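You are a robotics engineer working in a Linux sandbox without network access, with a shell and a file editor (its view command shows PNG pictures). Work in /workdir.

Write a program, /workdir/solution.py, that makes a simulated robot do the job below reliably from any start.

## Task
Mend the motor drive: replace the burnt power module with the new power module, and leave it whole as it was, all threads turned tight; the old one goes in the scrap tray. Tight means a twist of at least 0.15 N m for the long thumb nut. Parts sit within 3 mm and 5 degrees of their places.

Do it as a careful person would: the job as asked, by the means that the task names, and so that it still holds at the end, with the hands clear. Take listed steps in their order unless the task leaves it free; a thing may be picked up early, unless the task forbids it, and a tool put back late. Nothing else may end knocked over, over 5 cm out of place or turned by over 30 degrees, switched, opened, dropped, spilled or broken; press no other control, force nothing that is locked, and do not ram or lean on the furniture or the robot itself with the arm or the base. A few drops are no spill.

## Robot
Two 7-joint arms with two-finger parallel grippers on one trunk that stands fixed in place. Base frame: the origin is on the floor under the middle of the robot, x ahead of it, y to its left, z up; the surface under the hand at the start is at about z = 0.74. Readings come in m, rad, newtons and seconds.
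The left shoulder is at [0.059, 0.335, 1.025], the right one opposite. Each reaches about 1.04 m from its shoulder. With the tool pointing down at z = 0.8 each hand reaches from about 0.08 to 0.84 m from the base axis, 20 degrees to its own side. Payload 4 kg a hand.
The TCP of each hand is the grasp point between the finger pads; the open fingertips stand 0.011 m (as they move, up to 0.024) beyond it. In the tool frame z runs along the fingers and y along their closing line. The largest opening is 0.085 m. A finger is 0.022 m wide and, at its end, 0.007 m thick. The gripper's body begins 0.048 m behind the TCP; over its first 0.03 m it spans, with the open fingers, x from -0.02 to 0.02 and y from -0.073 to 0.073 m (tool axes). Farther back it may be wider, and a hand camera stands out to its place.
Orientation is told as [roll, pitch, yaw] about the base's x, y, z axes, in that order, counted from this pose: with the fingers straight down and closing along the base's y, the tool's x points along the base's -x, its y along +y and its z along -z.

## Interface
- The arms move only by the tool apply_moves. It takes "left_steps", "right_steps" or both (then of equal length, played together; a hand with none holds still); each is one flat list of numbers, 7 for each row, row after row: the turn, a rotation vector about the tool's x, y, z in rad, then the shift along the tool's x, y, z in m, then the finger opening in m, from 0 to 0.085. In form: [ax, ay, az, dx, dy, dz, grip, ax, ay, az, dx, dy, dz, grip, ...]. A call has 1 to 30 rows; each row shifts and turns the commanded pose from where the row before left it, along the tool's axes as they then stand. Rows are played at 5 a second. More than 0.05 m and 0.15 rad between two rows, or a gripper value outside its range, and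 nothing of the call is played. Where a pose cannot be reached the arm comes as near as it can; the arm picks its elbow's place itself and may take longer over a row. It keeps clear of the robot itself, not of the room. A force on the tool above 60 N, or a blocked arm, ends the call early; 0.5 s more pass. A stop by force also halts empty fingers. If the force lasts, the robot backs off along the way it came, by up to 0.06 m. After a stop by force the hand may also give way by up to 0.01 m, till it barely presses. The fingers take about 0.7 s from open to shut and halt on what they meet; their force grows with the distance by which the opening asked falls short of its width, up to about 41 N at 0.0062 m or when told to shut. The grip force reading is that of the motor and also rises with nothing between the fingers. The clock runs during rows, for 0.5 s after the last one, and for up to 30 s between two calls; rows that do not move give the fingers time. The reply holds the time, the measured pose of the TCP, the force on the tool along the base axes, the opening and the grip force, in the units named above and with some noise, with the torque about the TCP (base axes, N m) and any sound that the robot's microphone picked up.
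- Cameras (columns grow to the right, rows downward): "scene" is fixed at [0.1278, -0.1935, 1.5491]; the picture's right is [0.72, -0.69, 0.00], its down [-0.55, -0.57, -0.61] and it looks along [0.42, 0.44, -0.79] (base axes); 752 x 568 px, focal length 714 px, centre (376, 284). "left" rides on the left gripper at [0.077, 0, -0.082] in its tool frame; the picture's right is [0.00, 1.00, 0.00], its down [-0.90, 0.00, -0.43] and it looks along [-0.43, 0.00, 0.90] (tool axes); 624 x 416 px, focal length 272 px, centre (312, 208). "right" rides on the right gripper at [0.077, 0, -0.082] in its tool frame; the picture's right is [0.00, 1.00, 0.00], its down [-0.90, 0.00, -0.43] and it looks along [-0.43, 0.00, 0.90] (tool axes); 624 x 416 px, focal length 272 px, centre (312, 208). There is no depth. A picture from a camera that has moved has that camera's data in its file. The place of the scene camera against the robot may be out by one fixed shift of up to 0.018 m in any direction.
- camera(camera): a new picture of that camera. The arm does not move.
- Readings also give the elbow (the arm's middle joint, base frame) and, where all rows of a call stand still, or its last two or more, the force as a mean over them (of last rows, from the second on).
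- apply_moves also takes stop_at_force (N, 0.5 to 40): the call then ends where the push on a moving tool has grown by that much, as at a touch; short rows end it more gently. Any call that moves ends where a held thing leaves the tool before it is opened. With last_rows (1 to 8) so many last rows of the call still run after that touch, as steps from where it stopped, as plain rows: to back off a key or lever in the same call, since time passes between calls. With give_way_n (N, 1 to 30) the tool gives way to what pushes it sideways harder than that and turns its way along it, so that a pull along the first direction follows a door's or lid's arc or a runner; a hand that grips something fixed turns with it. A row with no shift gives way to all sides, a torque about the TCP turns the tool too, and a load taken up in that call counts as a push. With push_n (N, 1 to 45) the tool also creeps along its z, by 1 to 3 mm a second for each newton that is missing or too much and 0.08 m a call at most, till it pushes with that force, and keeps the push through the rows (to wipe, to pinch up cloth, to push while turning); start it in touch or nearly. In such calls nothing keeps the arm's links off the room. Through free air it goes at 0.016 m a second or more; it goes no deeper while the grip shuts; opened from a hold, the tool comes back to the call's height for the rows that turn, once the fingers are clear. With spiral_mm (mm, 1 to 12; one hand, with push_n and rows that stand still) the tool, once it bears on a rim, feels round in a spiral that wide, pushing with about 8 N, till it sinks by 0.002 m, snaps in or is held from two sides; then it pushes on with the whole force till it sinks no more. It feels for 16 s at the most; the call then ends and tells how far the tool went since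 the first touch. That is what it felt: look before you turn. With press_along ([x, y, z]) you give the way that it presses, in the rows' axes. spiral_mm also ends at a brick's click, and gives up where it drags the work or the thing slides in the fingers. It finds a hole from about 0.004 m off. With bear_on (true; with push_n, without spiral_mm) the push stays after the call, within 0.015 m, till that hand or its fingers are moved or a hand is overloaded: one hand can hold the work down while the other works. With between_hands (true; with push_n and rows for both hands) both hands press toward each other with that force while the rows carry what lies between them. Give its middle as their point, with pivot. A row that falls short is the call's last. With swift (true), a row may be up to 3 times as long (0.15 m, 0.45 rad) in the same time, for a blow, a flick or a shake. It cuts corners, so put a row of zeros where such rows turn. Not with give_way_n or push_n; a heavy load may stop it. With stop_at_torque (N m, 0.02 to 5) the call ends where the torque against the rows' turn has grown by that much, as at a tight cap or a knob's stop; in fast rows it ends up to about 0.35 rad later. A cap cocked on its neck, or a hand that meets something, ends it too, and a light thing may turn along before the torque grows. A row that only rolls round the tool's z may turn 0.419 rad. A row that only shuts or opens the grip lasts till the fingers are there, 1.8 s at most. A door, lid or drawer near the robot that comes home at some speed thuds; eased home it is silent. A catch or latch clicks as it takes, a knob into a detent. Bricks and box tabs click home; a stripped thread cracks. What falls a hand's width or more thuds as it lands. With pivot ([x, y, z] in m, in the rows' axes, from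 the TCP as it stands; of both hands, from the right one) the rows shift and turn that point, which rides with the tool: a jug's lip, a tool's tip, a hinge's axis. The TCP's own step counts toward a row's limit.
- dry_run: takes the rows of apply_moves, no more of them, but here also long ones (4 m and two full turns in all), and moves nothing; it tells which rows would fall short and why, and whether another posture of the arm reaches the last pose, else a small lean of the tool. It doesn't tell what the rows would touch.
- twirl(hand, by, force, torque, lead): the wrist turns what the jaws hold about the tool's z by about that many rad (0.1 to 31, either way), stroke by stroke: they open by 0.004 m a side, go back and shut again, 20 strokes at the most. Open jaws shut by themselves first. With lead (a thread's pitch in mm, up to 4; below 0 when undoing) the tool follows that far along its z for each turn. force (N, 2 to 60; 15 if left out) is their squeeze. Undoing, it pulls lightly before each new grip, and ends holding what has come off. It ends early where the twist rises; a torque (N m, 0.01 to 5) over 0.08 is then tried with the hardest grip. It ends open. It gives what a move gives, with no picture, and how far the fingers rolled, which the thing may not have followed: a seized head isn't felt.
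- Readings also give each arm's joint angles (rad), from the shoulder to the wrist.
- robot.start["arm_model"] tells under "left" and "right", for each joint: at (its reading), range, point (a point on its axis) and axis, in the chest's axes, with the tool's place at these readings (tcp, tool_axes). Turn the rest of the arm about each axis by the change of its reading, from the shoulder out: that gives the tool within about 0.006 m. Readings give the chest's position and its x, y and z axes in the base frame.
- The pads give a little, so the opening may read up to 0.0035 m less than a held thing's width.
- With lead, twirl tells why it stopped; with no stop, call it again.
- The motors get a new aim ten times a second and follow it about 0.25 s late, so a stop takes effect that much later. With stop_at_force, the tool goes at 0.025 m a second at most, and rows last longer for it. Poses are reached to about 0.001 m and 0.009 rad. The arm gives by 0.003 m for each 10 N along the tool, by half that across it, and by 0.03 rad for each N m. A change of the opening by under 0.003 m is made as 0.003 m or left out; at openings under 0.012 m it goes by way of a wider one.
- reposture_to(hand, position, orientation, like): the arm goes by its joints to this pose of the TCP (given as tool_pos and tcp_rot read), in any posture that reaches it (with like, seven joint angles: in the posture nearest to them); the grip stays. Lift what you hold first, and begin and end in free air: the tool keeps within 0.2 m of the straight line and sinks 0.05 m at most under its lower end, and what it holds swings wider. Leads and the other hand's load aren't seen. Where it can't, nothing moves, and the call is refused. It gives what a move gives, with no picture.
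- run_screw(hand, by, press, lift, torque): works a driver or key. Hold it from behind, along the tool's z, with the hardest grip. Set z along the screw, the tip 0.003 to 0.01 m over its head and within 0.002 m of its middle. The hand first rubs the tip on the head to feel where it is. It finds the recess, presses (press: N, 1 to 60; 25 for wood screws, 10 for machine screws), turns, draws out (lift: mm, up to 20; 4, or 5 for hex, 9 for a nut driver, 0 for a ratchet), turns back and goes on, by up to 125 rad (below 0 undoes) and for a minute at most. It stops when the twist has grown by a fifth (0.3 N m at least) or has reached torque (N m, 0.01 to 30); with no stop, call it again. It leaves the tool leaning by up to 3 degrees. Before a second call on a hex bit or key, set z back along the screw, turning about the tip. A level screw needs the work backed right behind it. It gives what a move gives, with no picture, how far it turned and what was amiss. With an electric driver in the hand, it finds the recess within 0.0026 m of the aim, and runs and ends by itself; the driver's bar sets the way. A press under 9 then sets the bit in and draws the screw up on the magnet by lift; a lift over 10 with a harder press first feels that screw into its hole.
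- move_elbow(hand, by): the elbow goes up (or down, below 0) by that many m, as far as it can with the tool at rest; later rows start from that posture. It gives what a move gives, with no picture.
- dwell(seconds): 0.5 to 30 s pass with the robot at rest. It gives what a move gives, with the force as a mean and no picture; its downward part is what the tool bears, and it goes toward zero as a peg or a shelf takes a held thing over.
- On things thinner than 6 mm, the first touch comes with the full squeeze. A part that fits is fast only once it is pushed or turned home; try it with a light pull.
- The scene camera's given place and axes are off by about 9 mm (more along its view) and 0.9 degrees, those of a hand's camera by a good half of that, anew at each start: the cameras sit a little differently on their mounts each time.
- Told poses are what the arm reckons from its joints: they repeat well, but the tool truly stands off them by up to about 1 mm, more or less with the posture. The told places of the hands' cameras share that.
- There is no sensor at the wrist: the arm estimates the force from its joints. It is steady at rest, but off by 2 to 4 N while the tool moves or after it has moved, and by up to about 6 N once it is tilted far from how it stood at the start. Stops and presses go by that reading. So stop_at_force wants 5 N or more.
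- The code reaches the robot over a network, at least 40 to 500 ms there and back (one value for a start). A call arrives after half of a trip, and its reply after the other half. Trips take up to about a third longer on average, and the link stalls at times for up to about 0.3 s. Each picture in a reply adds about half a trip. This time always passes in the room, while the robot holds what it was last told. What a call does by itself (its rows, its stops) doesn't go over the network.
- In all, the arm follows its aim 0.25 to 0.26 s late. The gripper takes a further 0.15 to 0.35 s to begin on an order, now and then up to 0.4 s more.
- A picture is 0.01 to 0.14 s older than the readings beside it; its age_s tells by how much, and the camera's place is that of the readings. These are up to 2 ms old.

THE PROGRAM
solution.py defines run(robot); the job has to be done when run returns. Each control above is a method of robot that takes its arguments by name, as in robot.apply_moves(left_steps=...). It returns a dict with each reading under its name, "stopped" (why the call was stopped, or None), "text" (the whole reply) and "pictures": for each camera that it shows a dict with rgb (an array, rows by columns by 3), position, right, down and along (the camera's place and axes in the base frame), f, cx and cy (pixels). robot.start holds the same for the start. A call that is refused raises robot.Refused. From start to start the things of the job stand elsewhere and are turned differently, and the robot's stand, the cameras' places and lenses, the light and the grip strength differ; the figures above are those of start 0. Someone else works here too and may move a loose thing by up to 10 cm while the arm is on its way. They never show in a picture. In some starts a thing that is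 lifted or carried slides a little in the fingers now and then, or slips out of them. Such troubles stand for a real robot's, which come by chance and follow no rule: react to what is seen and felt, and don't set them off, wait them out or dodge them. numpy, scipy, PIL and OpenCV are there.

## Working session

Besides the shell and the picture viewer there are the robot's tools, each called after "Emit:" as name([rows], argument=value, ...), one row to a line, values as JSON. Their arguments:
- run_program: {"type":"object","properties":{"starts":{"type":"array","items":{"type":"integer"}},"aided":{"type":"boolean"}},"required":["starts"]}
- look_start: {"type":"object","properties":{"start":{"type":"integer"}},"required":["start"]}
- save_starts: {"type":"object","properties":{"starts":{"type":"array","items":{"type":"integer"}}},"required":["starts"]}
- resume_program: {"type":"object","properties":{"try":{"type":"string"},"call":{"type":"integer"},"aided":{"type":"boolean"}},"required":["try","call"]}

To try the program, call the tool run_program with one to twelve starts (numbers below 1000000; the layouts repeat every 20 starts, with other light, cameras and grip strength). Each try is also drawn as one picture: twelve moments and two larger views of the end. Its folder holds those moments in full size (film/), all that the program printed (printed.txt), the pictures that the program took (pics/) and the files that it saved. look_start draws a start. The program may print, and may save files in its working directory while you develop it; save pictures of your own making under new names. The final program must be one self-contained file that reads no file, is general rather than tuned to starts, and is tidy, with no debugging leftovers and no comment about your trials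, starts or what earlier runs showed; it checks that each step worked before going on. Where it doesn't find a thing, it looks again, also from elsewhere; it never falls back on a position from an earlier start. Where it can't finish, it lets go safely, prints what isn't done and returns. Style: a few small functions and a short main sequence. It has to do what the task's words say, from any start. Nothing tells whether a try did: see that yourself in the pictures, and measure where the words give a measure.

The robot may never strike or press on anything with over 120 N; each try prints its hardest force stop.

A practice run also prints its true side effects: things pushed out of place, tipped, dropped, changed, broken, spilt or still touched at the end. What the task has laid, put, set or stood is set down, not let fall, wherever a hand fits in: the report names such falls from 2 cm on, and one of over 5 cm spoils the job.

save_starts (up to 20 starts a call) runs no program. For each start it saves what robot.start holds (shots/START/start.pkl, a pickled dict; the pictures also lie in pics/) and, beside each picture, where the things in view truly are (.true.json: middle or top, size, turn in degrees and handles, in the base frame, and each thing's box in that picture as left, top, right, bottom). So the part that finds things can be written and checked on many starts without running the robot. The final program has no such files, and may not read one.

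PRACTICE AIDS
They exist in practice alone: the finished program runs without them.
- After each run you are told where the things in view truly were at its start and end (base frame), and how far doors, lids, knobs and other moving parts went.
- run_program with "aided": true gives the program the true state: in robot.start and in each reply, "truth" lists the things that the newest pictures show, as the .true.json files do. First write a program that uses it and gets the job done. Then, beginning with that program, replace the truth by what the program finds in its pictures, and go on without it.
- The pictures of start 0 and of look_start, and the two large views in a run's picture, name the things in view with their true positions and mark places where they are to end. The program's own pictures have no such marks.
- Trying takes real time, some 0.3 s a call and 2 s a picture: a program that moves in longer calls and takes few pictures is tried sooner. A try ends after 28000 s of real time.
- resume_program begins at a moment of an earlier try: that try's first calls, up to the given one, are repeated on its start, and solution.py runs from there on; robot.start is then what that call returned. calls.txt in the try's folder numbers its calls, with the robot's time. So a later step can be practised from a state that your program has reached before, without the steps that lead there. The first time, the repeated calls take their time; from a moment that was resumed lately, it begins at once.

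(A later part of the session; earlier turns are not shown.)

```bash
cd /workdir; cat dev/t1.py; cat dev/vis0.py; cat dev/mont.py; cat solution.py | tail -120; ls runs dev tmp
```

```text
import sys; sys.path.insert(0,'/workdir/dev')
from vis import *
from mont import mont
import time
np.set_printoptions(precision=2, suppress=True, linewidth=160)
D = dict(pl=160,pw=96,ph=12,bl=154,bw=90,bh=14, cl=112,cw=44,c0=33.5,c1=38.5,fl=54,c2=61.5, nd=25,n1=61,n2=73,sd=10,nx=44, capd=11,caph=27,capx1=68,capx2=54,capy=35, tl=22,tw=9,th=24,tx=62,ty=-37)
def whole(D):
    g=type('g',(),D)
    return [box(g.pl,g.pw,0,g.ph), box(g.bl,g.bw,g.ph,g.bh), box(g.cl,g.cw,g.c0,g.c1), box(g.fl,g.cw,g.c1,g.c2)] + [p for s in (1,-1) for p in (rod(g.nd,g.n1,g.n2,s*g.nx), rod(g.sd,g.c1,g.n1,s*g.nx), rod(g.capd,g.bh,g.caph,s*g.capx1,g.capy), rod(g.capd,g.bh,g.caph,s*g.capx2,g.capy), box(g.tl,g.tw,g.bh,g.th,s*g.tx,g.ty))]
if __name__=='__main__':
  S=whole(D); ims=[]
  for s in (1,2,3,4,5,6,7,8,9,10):
    L=pickle.load(open(f'/workdir/runs/010_start{s}/log.pkl','rb'))
    m=np.eye(4); V=[log_view(e,m) for e in L if e['tag'] in ('cal','tilt')]
    T0=true_pose(truth(L[0],'motor drive base')[0]); t=time.time()
    T,q=fit(S,T0,V,[.005,.005,0,0,0,.05],blur=10,slack=[.004]*3+[.008]*3)
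    T,q=fit(S,T,V,[.005,.005,0,0,0,.05],blur=4,slack=[.004]*3+[.008]*3)
    print(s,round(q,3),(T-T0)[:3,3]*1e3, np.degrees(Rot.from_matrix((inv(T0)@T)[:3,:3]).as_rotvec()[2]).round(2),'cam',m[:3,3]*1e3,np.degrees(Rot.from_matrix(m[:3,:3]).as_rotvec()),round(time.time()-t,1))
    if s==7: ims=[overlay(v,[(S,T)],3,20) for v in V]
  mont(ims,'/workdir/tmp/a.png',2)
import numpy as np, cv2, pickle, json
from scipy.spatial.transform import Rotation as Rot
from scipy.ndimage import map_coordinates
def pose(p=(0,0,0), R=np.eye(3)):
    T = np.eye(4); T[:3,:3] = R; T[:3,3] = p; return T
def twist(d): return pose(d[:3], Rot.from_rotvec(d[3:]).as_matrix())
def flat(x, y, z, yaw): return twist([x, y, z, 0, 0, yaw])
def carry(T, P): return P @ T[:3,:3].T + T[:3,3]
inv = np.linalg.inv
class View:
    def __init__(s, pic):
        s.rgb = pic['rgb']; s.f = pic['f']; s.c = np.array([pic['cx'], pic['cy']]) - 0.5
        s.told = pose(pic['position'], Rot.from_matrix(np.array([pic['right'], pic['down'], pic['along']]).T).as_matrix())
        s.img = cv2.GaussianBlur(s.rgb.astype(np.float32), (0,0), 0.6)
        s.fix = np.eye(4)
    @property
    def T(s): return s.told @ s.fix
    def px(s, P, T=None):
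        Q = carry(inv(s.T if T is None else T), P); return s.c + s.f * Q[..., :2] / Q[..., 2:]
    def ground(s, uv, z):
        d = s.T[:3,:3] @ np.r_[(np.array(uv) - s.c) / s.f, 1]; return s.T[:3,3] + d * (z - s.T[2,3]) / d[2]
def load(path):
    pic = json.load(open(path + '.json')); pic['rgb'] = cv2.imread(path + '.png')[..., ::-1].copy(); return View(pic)
def ortho(v, T, z, ext=(0.09, 0.06), res=0.000125):
    xs = np.arange(-ext[0], ext[0], res); ys = -np.arange(-ext[1], ext[1], res)
    X, Y = np.meshgrid(xs, ys); uv = v.px(carry(T, np.stack([X, Y, np.full_like(X, z)], -1))).astype(np.float32)
    im = cv2.remap(v.rgb, uv[..., 0], uv[..., 1], cv2.INTER_CUBIC)[..., ::-1].copy()
    for x in np.arange(-0.09, 0.091, 0.01):
        k = int(round((x + ext[0]) / res)); cv2.line(im, (k, 0), (k, im.shape[0]), (0, 255, 255) if abs(x) < 1e-6 else (160, 160, 0), 1)
    for y in np.arange(-0.09, 0.091, 0.01):
        k = int(round((y + ext[1]) / res)); cv2.line(im, (0, k), (im.shape[1], k), (0, 255, 255) if abs(y) < 1e-6 else (160, 160, 0), 1)
    return im
import sys, numpy as np, cv2
def mont(ims, out, cols=2, scale=1.0):
    ims=[cv2.imread(i) if isinstance(i,str) else i for i in ims]
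    h=max(i.shape[0] for i in ims); w=max(i.shape[1] for i in ims)
    ims=[cv2.copyMakeBorder(i,0,h-i.shape[0],0,w-i.shape[1],cv2.BORDER_CONSTANT) for i in ims]
    while len(ims)%cols: ims.append(np.zeros_like(ims[0]))
    m=np.vstack([np.hstack(ims[k:k+cols]) for k in range(0,len(ims),cols)])
    if scale!=1: m=cv2.resize(m,None,fx=scale,fy=scale,interpolation=cv2.INTER_CUBIC if scale>1 else cv2.INTER_AREA)
    cv2.imwrite(out,m)
if __name__=='__main__':
    mont(sys.argv[4:], sys.argv[1], int(sys.argv[2]), float(sys.argv[3]))
import numpy as np, cv2, pickle
from scipy.spatial.transform import Rotation as Rot
DOWN = np.diag([-1.0, 1.0, -1.0])
def wrap(a): return (a + np.pi) % (2 * np.pi) - np.pi
def Rz(a): return Rot.from_euler('z', a).as_matrix()
def down(yaw, pitch=0.0, roll=0.0):
    return Rz(yaw) @ Rot.from_euler('xy', [roll, pitch]).as_matrix() @ DOWN
def heading(R): return np.arctan2(-R[0, 1], R[1, 1])
class Arm:
    def __init__(s, robot, side):
        s.robot, s.side = robot, side
        s.sign = 1 if side == 'left' else -1
        s.shoulder = np.array([0.06, 0.335 * s.sign, 1.025])
        s.take(robot.start); s.grip = min(0.085, s.width); s.sync()
    def sync(s): s.ap, s.aR = s.p.copy(), s.R.copy()
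    def take(s, r):
        s.r = r
        s.p = np.array(r[s.side + '_tool_pos'])
        s.R = Rot.from_euler('xyz', r[s.side + '_tcp_rot']).as_matrix() @ DOWN
        s.width = r[s.side + '_width']; s.F = np.array(r[s.side + '_wrist_force']); s.T = np.array(r[s.side + '_torque'])
        s.q = r[s.side + '_joint angles']; s.elbow = np.array(r[s.side + '_elbow'])
        return r
    def bearing(s, p): return np.arctan2(*(p - s.shoulder)[1::-1])
    def q7(s, p, yaw): return wrap(np.pi - s.sign * (yaw - s.bearing(p)))
    def rows(s, p, R, grip, step=0.04, turn=0.14):
        p0, R0 = s.ap, s.aR
        y0, y1 = heading(R0), heading(R)
        guess = -s.sign * (s.q7(p, y1) - s.q[6]) + s.bearing(p) - s.bearing(p0)
        dy = guess + wrap(y1 - y0 - guess)
        if abs(wrap(y1 - y0)) < 0.1: dy = wrap(y1 - y0)
        w = Rot.from_matrix((Rz(-y0) @ R0).T @ Rz(-y1) @ R).as_rotvec()
        n = int(max(1, np.ceil(np.linalg.norm(p - p0) / step), np.ceil((abs(dy) + np.linalg.norm(w)) / turn)))
        Rs = [Rz(dy * i / n) @ R0 @ Rot.from_rotvec(w * i / n).as_matrix() for i in range(n + 1)]
        return [[*Rot.from_matrix(a.T @ b).as_rotvec(), *(a.T @ (p - p0) / n), grip] for a, b in zip(Rs, Rs[1:])]
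    def play(s, rows, **kw):
        for i in range(0, len(rows), 30):
            r = s.take(s.robot.apply_moves(**{s.side + '_steps': [float(x) for row in rows[i:i+30] for x in row]}, **kw))
            for row in rows[i:i+30]:
                s.ap = s.ap + s.aR @ np.array(row[3:6]); s.aR = s.aR @ Rot.from_rotvec(row[:3]).as_matrix()
            if 'out of reach' in r['text']: s.show('UNREACHED'); s.sync(); raise RuntimeError('reach')
            if r['stopped'] or 'push_n' in kw: s.sync()
            if r['stopped']: break
        return r
    def go(s, p=None, R=None, grip=None, step=0.04, still=0, **kw):
        p = s.ap if p is None else np.array(p, float); R = s.aR if R is None else R
        if grip is not None: s.grip = grip
        return s.play(s.rows(p, R, s.grip, step) + [[0]*6 + [s.grip]] * still, **kw)
    def jaws(s, grip):
        s.grip = grip; return s.play([[0]*6 + [grip]])
    def twirl(s, **kw):
        r = s.take(s.robot.twirl(hand=s.side, **kw)); s.sync(); s.grip = 0 if s.r[s.side + '_gripper_force'] > 5 else s.width; return r
    def show(s, tag=''):
        r = s.r
        print(f"{tag} t={r['clock']} p={r[s.side+'_tool_pos']} rot={r[s.side+'_tcp_rot']} F={r[s.side+'_wrist_force']} T={r[s.side+'_torque']} w={s.width} gf={r[s.side+'_gripper_force']} q7={s.q[6]} ez={s.elbow[2]} stop={(r['stopped'] or '')[:60]}")
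        extra = [l for l in r['text'].split('\n') if not l.startswith(('left_','right_','clock','chest','right joints','left joints','stopped in row'))]
        if extra: print('     >>', ' / '.join(extra))
def thing(r, name):
    return [t for t in r['truth'] if t['name'] == name]
def tr(robot, cam='right', names=('motor drive base','long thumb nut','module cooler','burnt power module','new power module')):
    r = robot.camera(camera=cam)
    print('   truth:', ' | '.join(f"{t['name'][:6]} {t['centre']} y{t['yaw']} t{t['tilt']}" for t in r['truth'] if t['name'] in names))
    return r
LOG = []
def snap(A, tag):
    r = A.robot.camera(camera=A.side)
    LOG.append(dict(tag=tag, side=A.side, pic=r['pictures'][A.side], truth=r['truth'], p=A.p.copy(), R=A.R.copy(), width=A.width, q=A.q))
    return r
def run(robot):
    try: work(robot)
    finally: pickle.dump(LOG, open('log.pkl', 'wb'))
def work(robot):
    arms = [Arm(robot, 'right'), Arm(robot, 'left')]
    b = thing(robot.start, 'motor drive base')[0]; m = thing(robot.start, 'new power module')[0]
    c = np.array(b['centre']); mc = np.array(m['centre'])
    A, O = sorted(arms, key=lambda a: max(np.linalg.norm((x - a.shoulder)[:2]) for x in (c, mc)))
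    O.go([0.42, 0.48 * O.sign, 1.0], down(0.8 * O.sign))
    yaw = np.radians(b['yaw']) + (np.pi if A.sign > 0 else 0)
    def view(t, y, z, pitch=0, back=0.02):
        R = down(y, pitch)
        A.go(np.array([t[0], t[1], z]) - down(y)[:, 0] * back, R, still=1)
    home = A.bearing(c) + np.pi
    view(c, home + A.sign * -2.1, 0.92); snap(A, 'far')
    for k, d in enumerate((-2.1, 0, 2.1)):
        view(c, home + A.sign * d, 0.87); snap(A, 'cal')
    view(c, home, 0.87, 0.3, 0.0); snap(A, 'tilt')
    u = np.array([np.cos(np.radians(b['yaw'])), np.sin(np.radians(b['yaw'])), 0])
    for s in (1, -1):
        view(c + s * 0.044 * u, yaw, 0.86, 0, 0); snap(A, 'nut')
    my = np.radians(m['yaw']) + (np.pi if A.sign > 0 else 0)
    view(mc, my, 0.86); r = snap(A, 'mod')
    m = thing(r, 'new power module')[0]; mc = np.array(m['centre']); my = np.radians(m['yaw']) + (np.pi if A.sign > 0 else 0)
    A.grip = 0.06; view(mc, my, 0.86, 0, 0); view(mc, my, 0.81, 0, 0); r = snap(A, 'mod low')
    if np.linalg.norm(np.array(thing(r, 'new power module')[0]['centre']) - mc) > 0.003: print('moved'); return
    view(mc, my, 0.77, 0, 0); A.jaws(0); snap(A, 'held')
    view(mc, my, 0.87, 0, 0); snap(A, 'lifted')
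    view(c, yaw, 0.87, 0, 0); snap(A, 'carried')
    view(mc, my, 0.87, 0, 0); view(mc, my, 0.785, 0, 0); snap(A, 'back')
    A.go([mc[0], mc[1], 0.765], step=0.002, stop_at_force=5); A.jaws(0.06); view(mc, my, 0.87, 0, 0)
    print(A.side, A.r['clock'])
dev:
base.py
mont.py
t1.py
vis.py
vis0.py

runs:
002_start0
003_start0
004_start0
005_start0
006_start0
007_start0
008_start0
009_start0
010_start1
010_start10
010_start2
010_start3
010_start4
010_start5
010_start6
010_start7
010_start8
010_start9

tmp:
a.png
all_right.png
all_scene.png
b.png
scene_0.png
scene_12.png
scene_16.png
scene_4.png
scene_8.png
```

View /workdir/tmp/a.png

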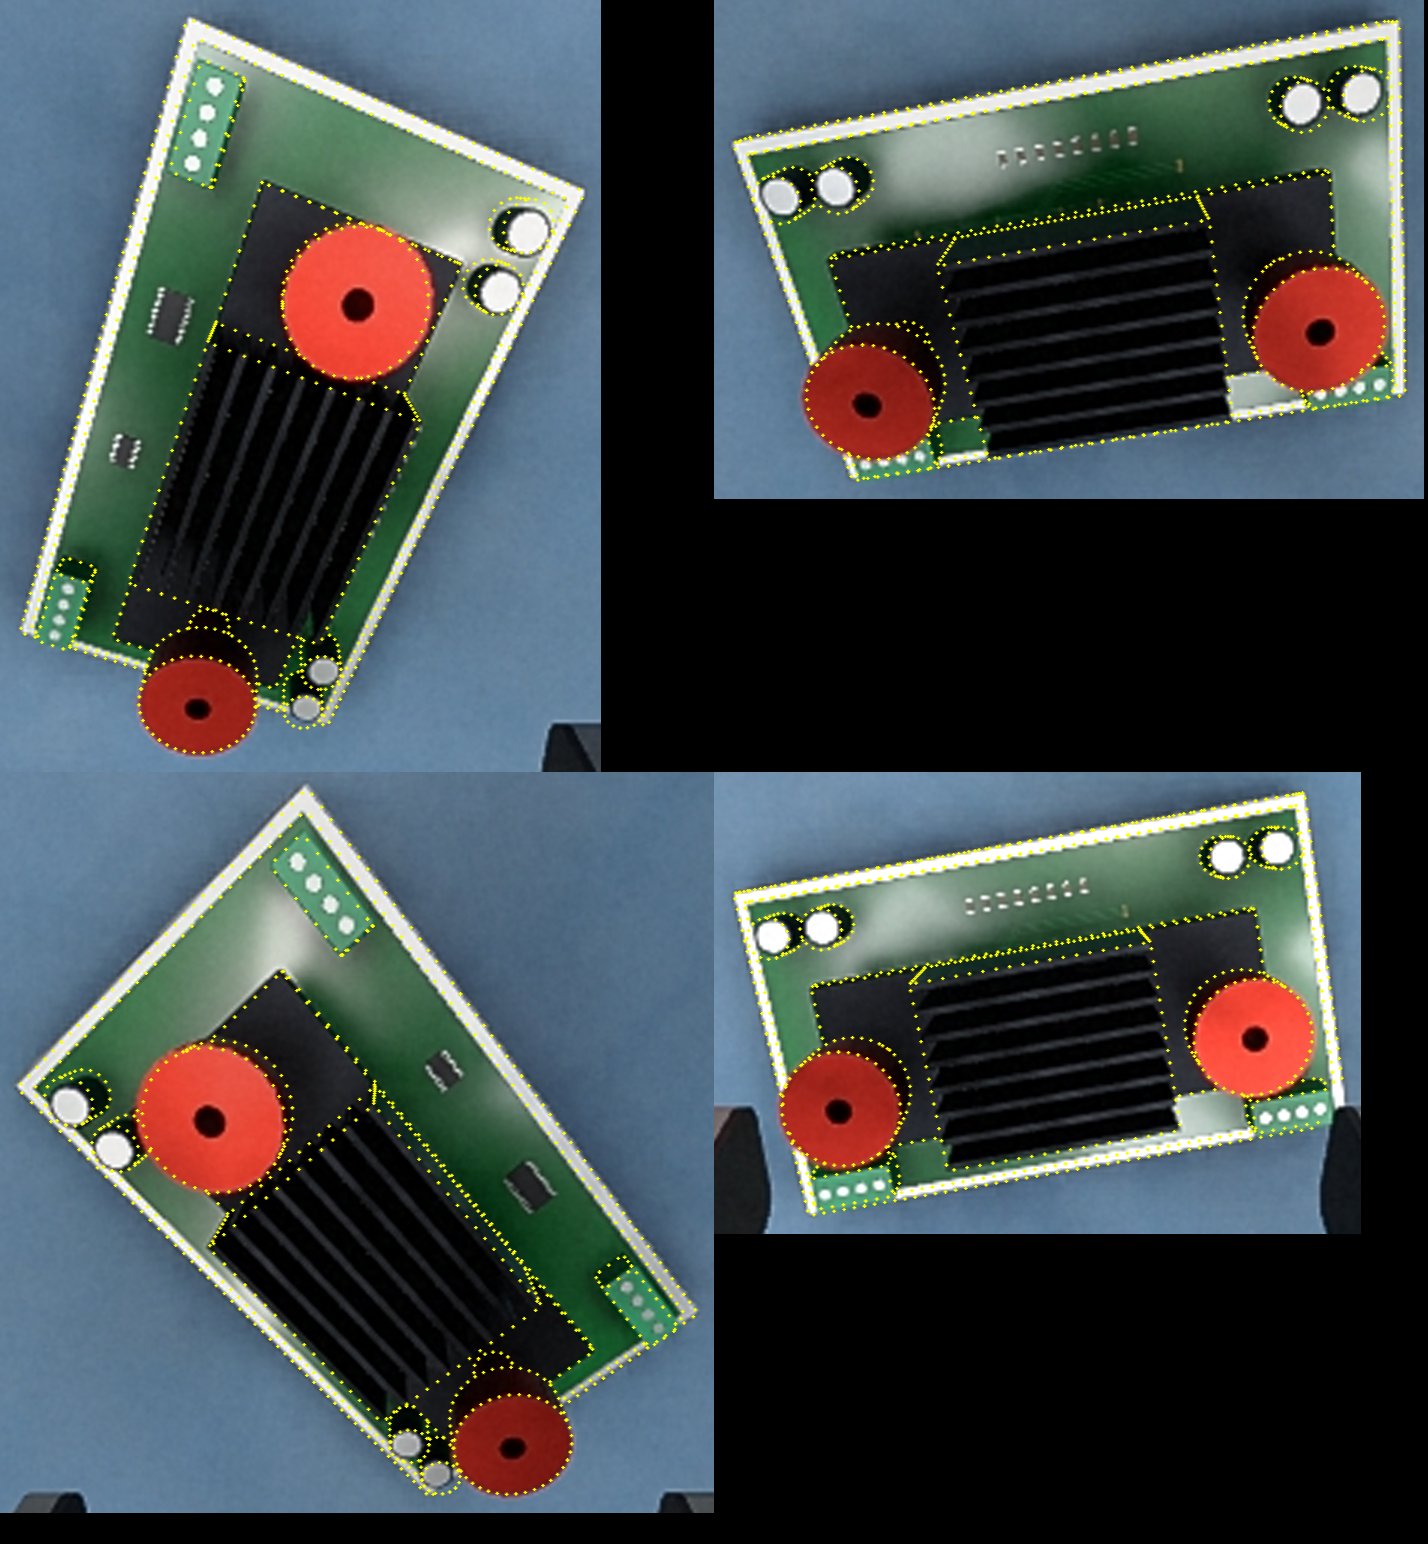

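View /workdir/tmp/all_right.png

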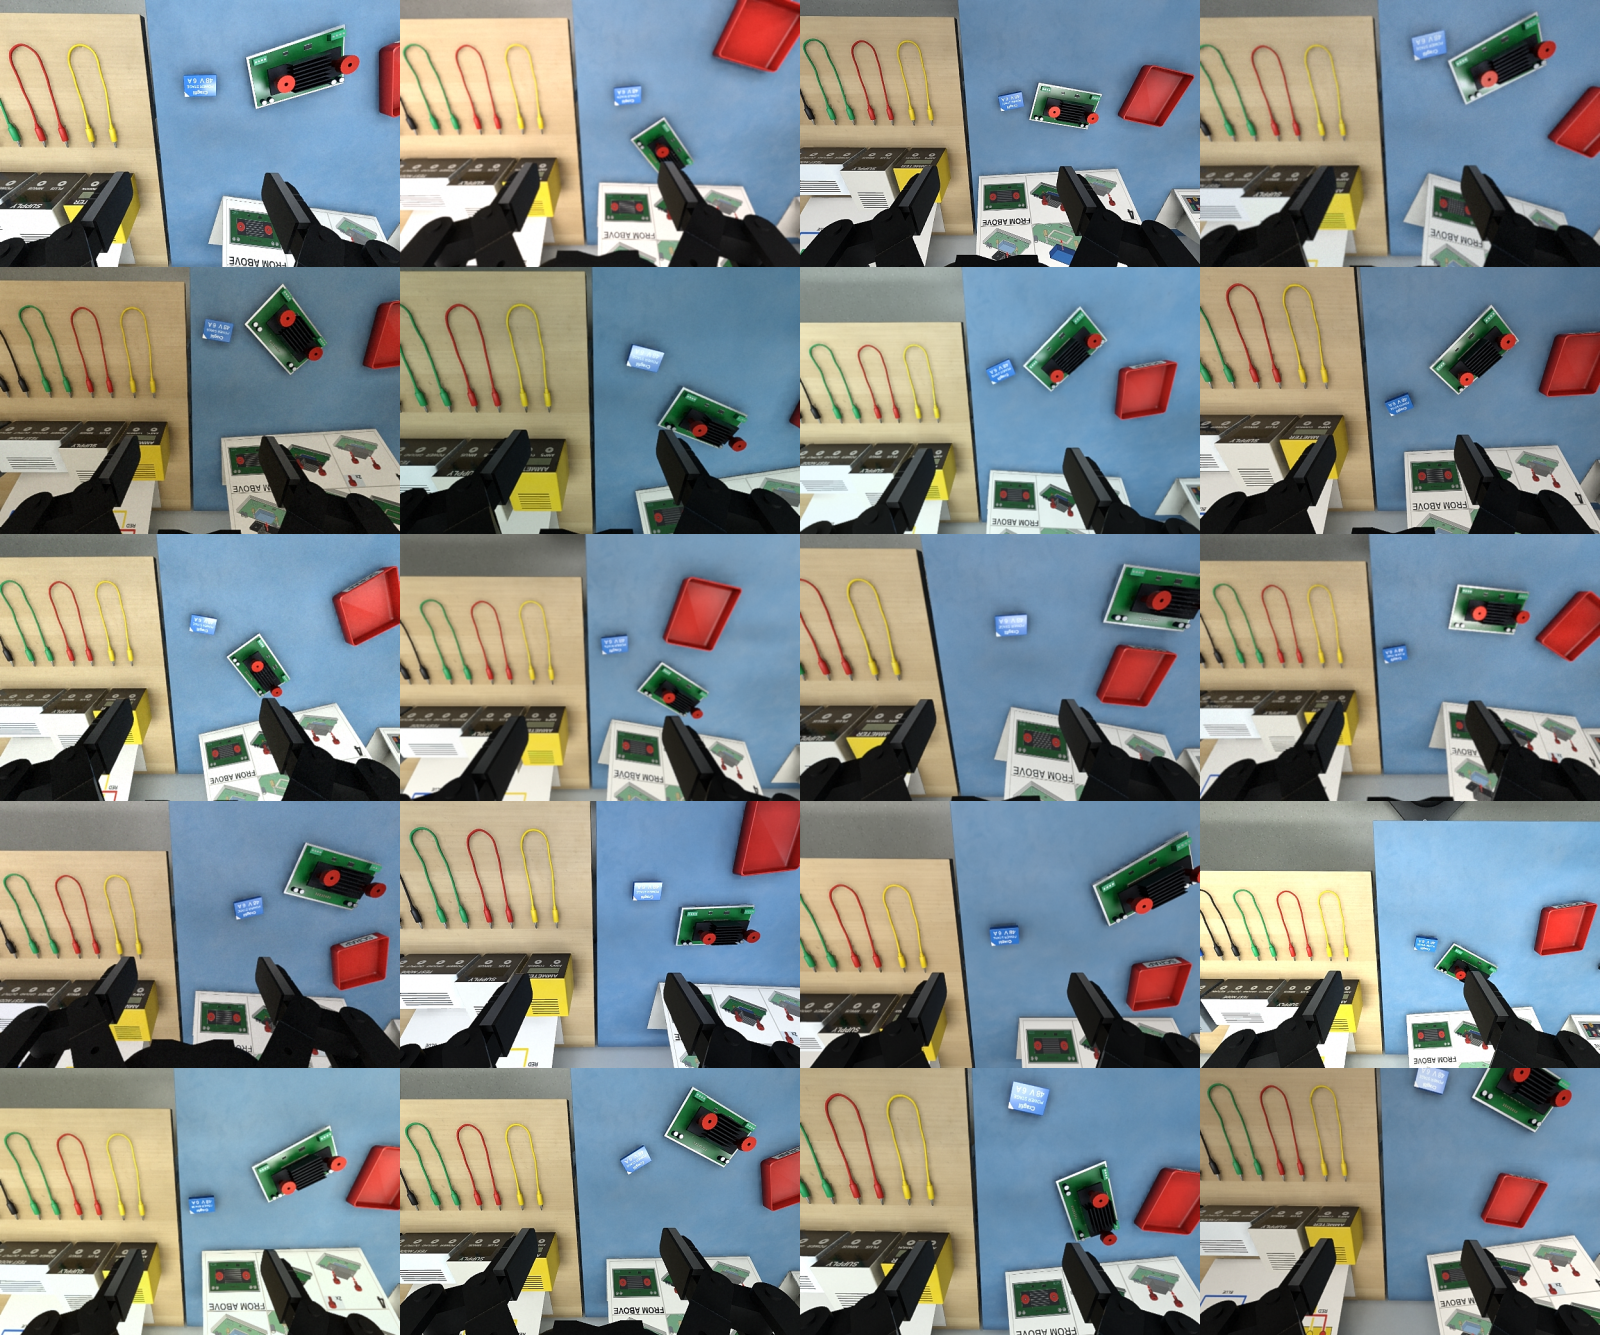

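```bash
cd /workdir; for r in 003 004 005 006; do echo $r; ls runs/${r}_start0/pics | grep png | tr '\n' ' '; echo; done; cat runs/005_start0/pics/104_right.json; ls runs/005_start0; cat runs/005_start0/printed.txt | cut -c1-260 | grep truth
```

```text
003
000_left.png 000_right.png 000_scene.png 003_right.png 006_right.png 009_right.png 012_right.png 015_right.png 017_right.png 
004
021_right.png 028_right.png 031_right.png 033_right.png 036_right.png 038_right.png 042_right.png 045_right.png 048_right.png 051_right.png 053_right.png 056_right.png 058_right.png 060_right.png 062_right.png 064_right.png 066_right.png 068_right.png 071_right.png 
005
073_right.png 081_right.png 083_right.png 085_right.png 089_right.png 092_right.png 096_right.png 098_right.png 104_right.png 106_right.png 108_right.png 110_right.png 114_right.png 
006
120_right.png 122_right.png 125_right.png 127_right.png 129_right.png 131_right.png 134_right.png 142_right.png 144_right.png 147_right.png 154_right.png 156_right.png 159_right.png 162_right.png 165_right.png 168_right.png 
{"position": [0.4501, 0.342, 0.8865], "right": [0.9152, 0.4025, 0.0175], "down": [0.3584, -0.8333, 0.421], "along": [0.1839, -0.3791, -0.9069], "f": 272.1, "cx": 312.0, "cy": 208.0, "age_s": 0.047}calls.txt
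film
film.png
pics
printed.txt
solution.py
   truth: module [0.61, 0.081, 0.754] y-68.0 t0
   truth: motor  [0.485, 0.06, 0.764] y-69.0 t0 | burnt  [0.485, 0.061, 0.764] y-68.0 t0
   truth: motor  [0.485, 0.06, 0.764] y-69.0 t0 | burnt  [0.485, 0.061, 0.764] y-68.0 t0
   truth: motor  [0.485, 0.06, 0.764] y-69.0 t0 | burnt  [0.485, 0.061, 0.768] y-69.0 t0
   truth: motor  [0.485, 0.06, 0.764] y-69.0 t0 | burnt  [0.485, 0.061, 0.772] y-69.0 t0
   truth: motor  [0.485, 0.06, 0.764] y-69.0 t0 | burnt  [0.485, 0.061, 0.776] y-69.0 t0
   truth: motor  [0.485, 0.06, 0.764] y-69.0 t0 | burnt  [0.486, 0.061, 0.836] y-69.0 t0
   truth: motor  [0.485, 0.06, 0.764] y-69.0 t0 | burnt  [0.483, 0.274, 0.753] y-66.0 t0
   truth: motor  [0.485, 0.06, 0.764] y-69.0 t0 | burnt  [0.483, 0.274, 0.753] y-66.0 t0
   truth: motor  [0.485, 0.06, 0.764] y-69.0 t0 | burnt  [0.483, 0.274, 0.753] y-66.0 t0
   truth: motor  [0.485, 0.06, 0.764] y-69.0 t0 | burnt  [0.483, 0.274, 0.753] y-66.0 t0
   truth: motor  [0.485, 0.06, 0.764] y-69.0 t0 | burnt  [0.483, 0.274, 0.753] y-66.0 t0
```

```bash
cd /workdir; python dev/mont.py tmp/a.png 3 1.0 runs/005_start0/pics/{073,081,083,085,092,098,104,106,108,110,114}_right.png runs/006_start0/pics/120_right.png; python dev/mont.py tmp/b.png 3 1.0 runs/006_start0/pics/{122,125,127,131,134,142,144,147,154,156,159,165}_right.png
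```

```text
(no output)
```

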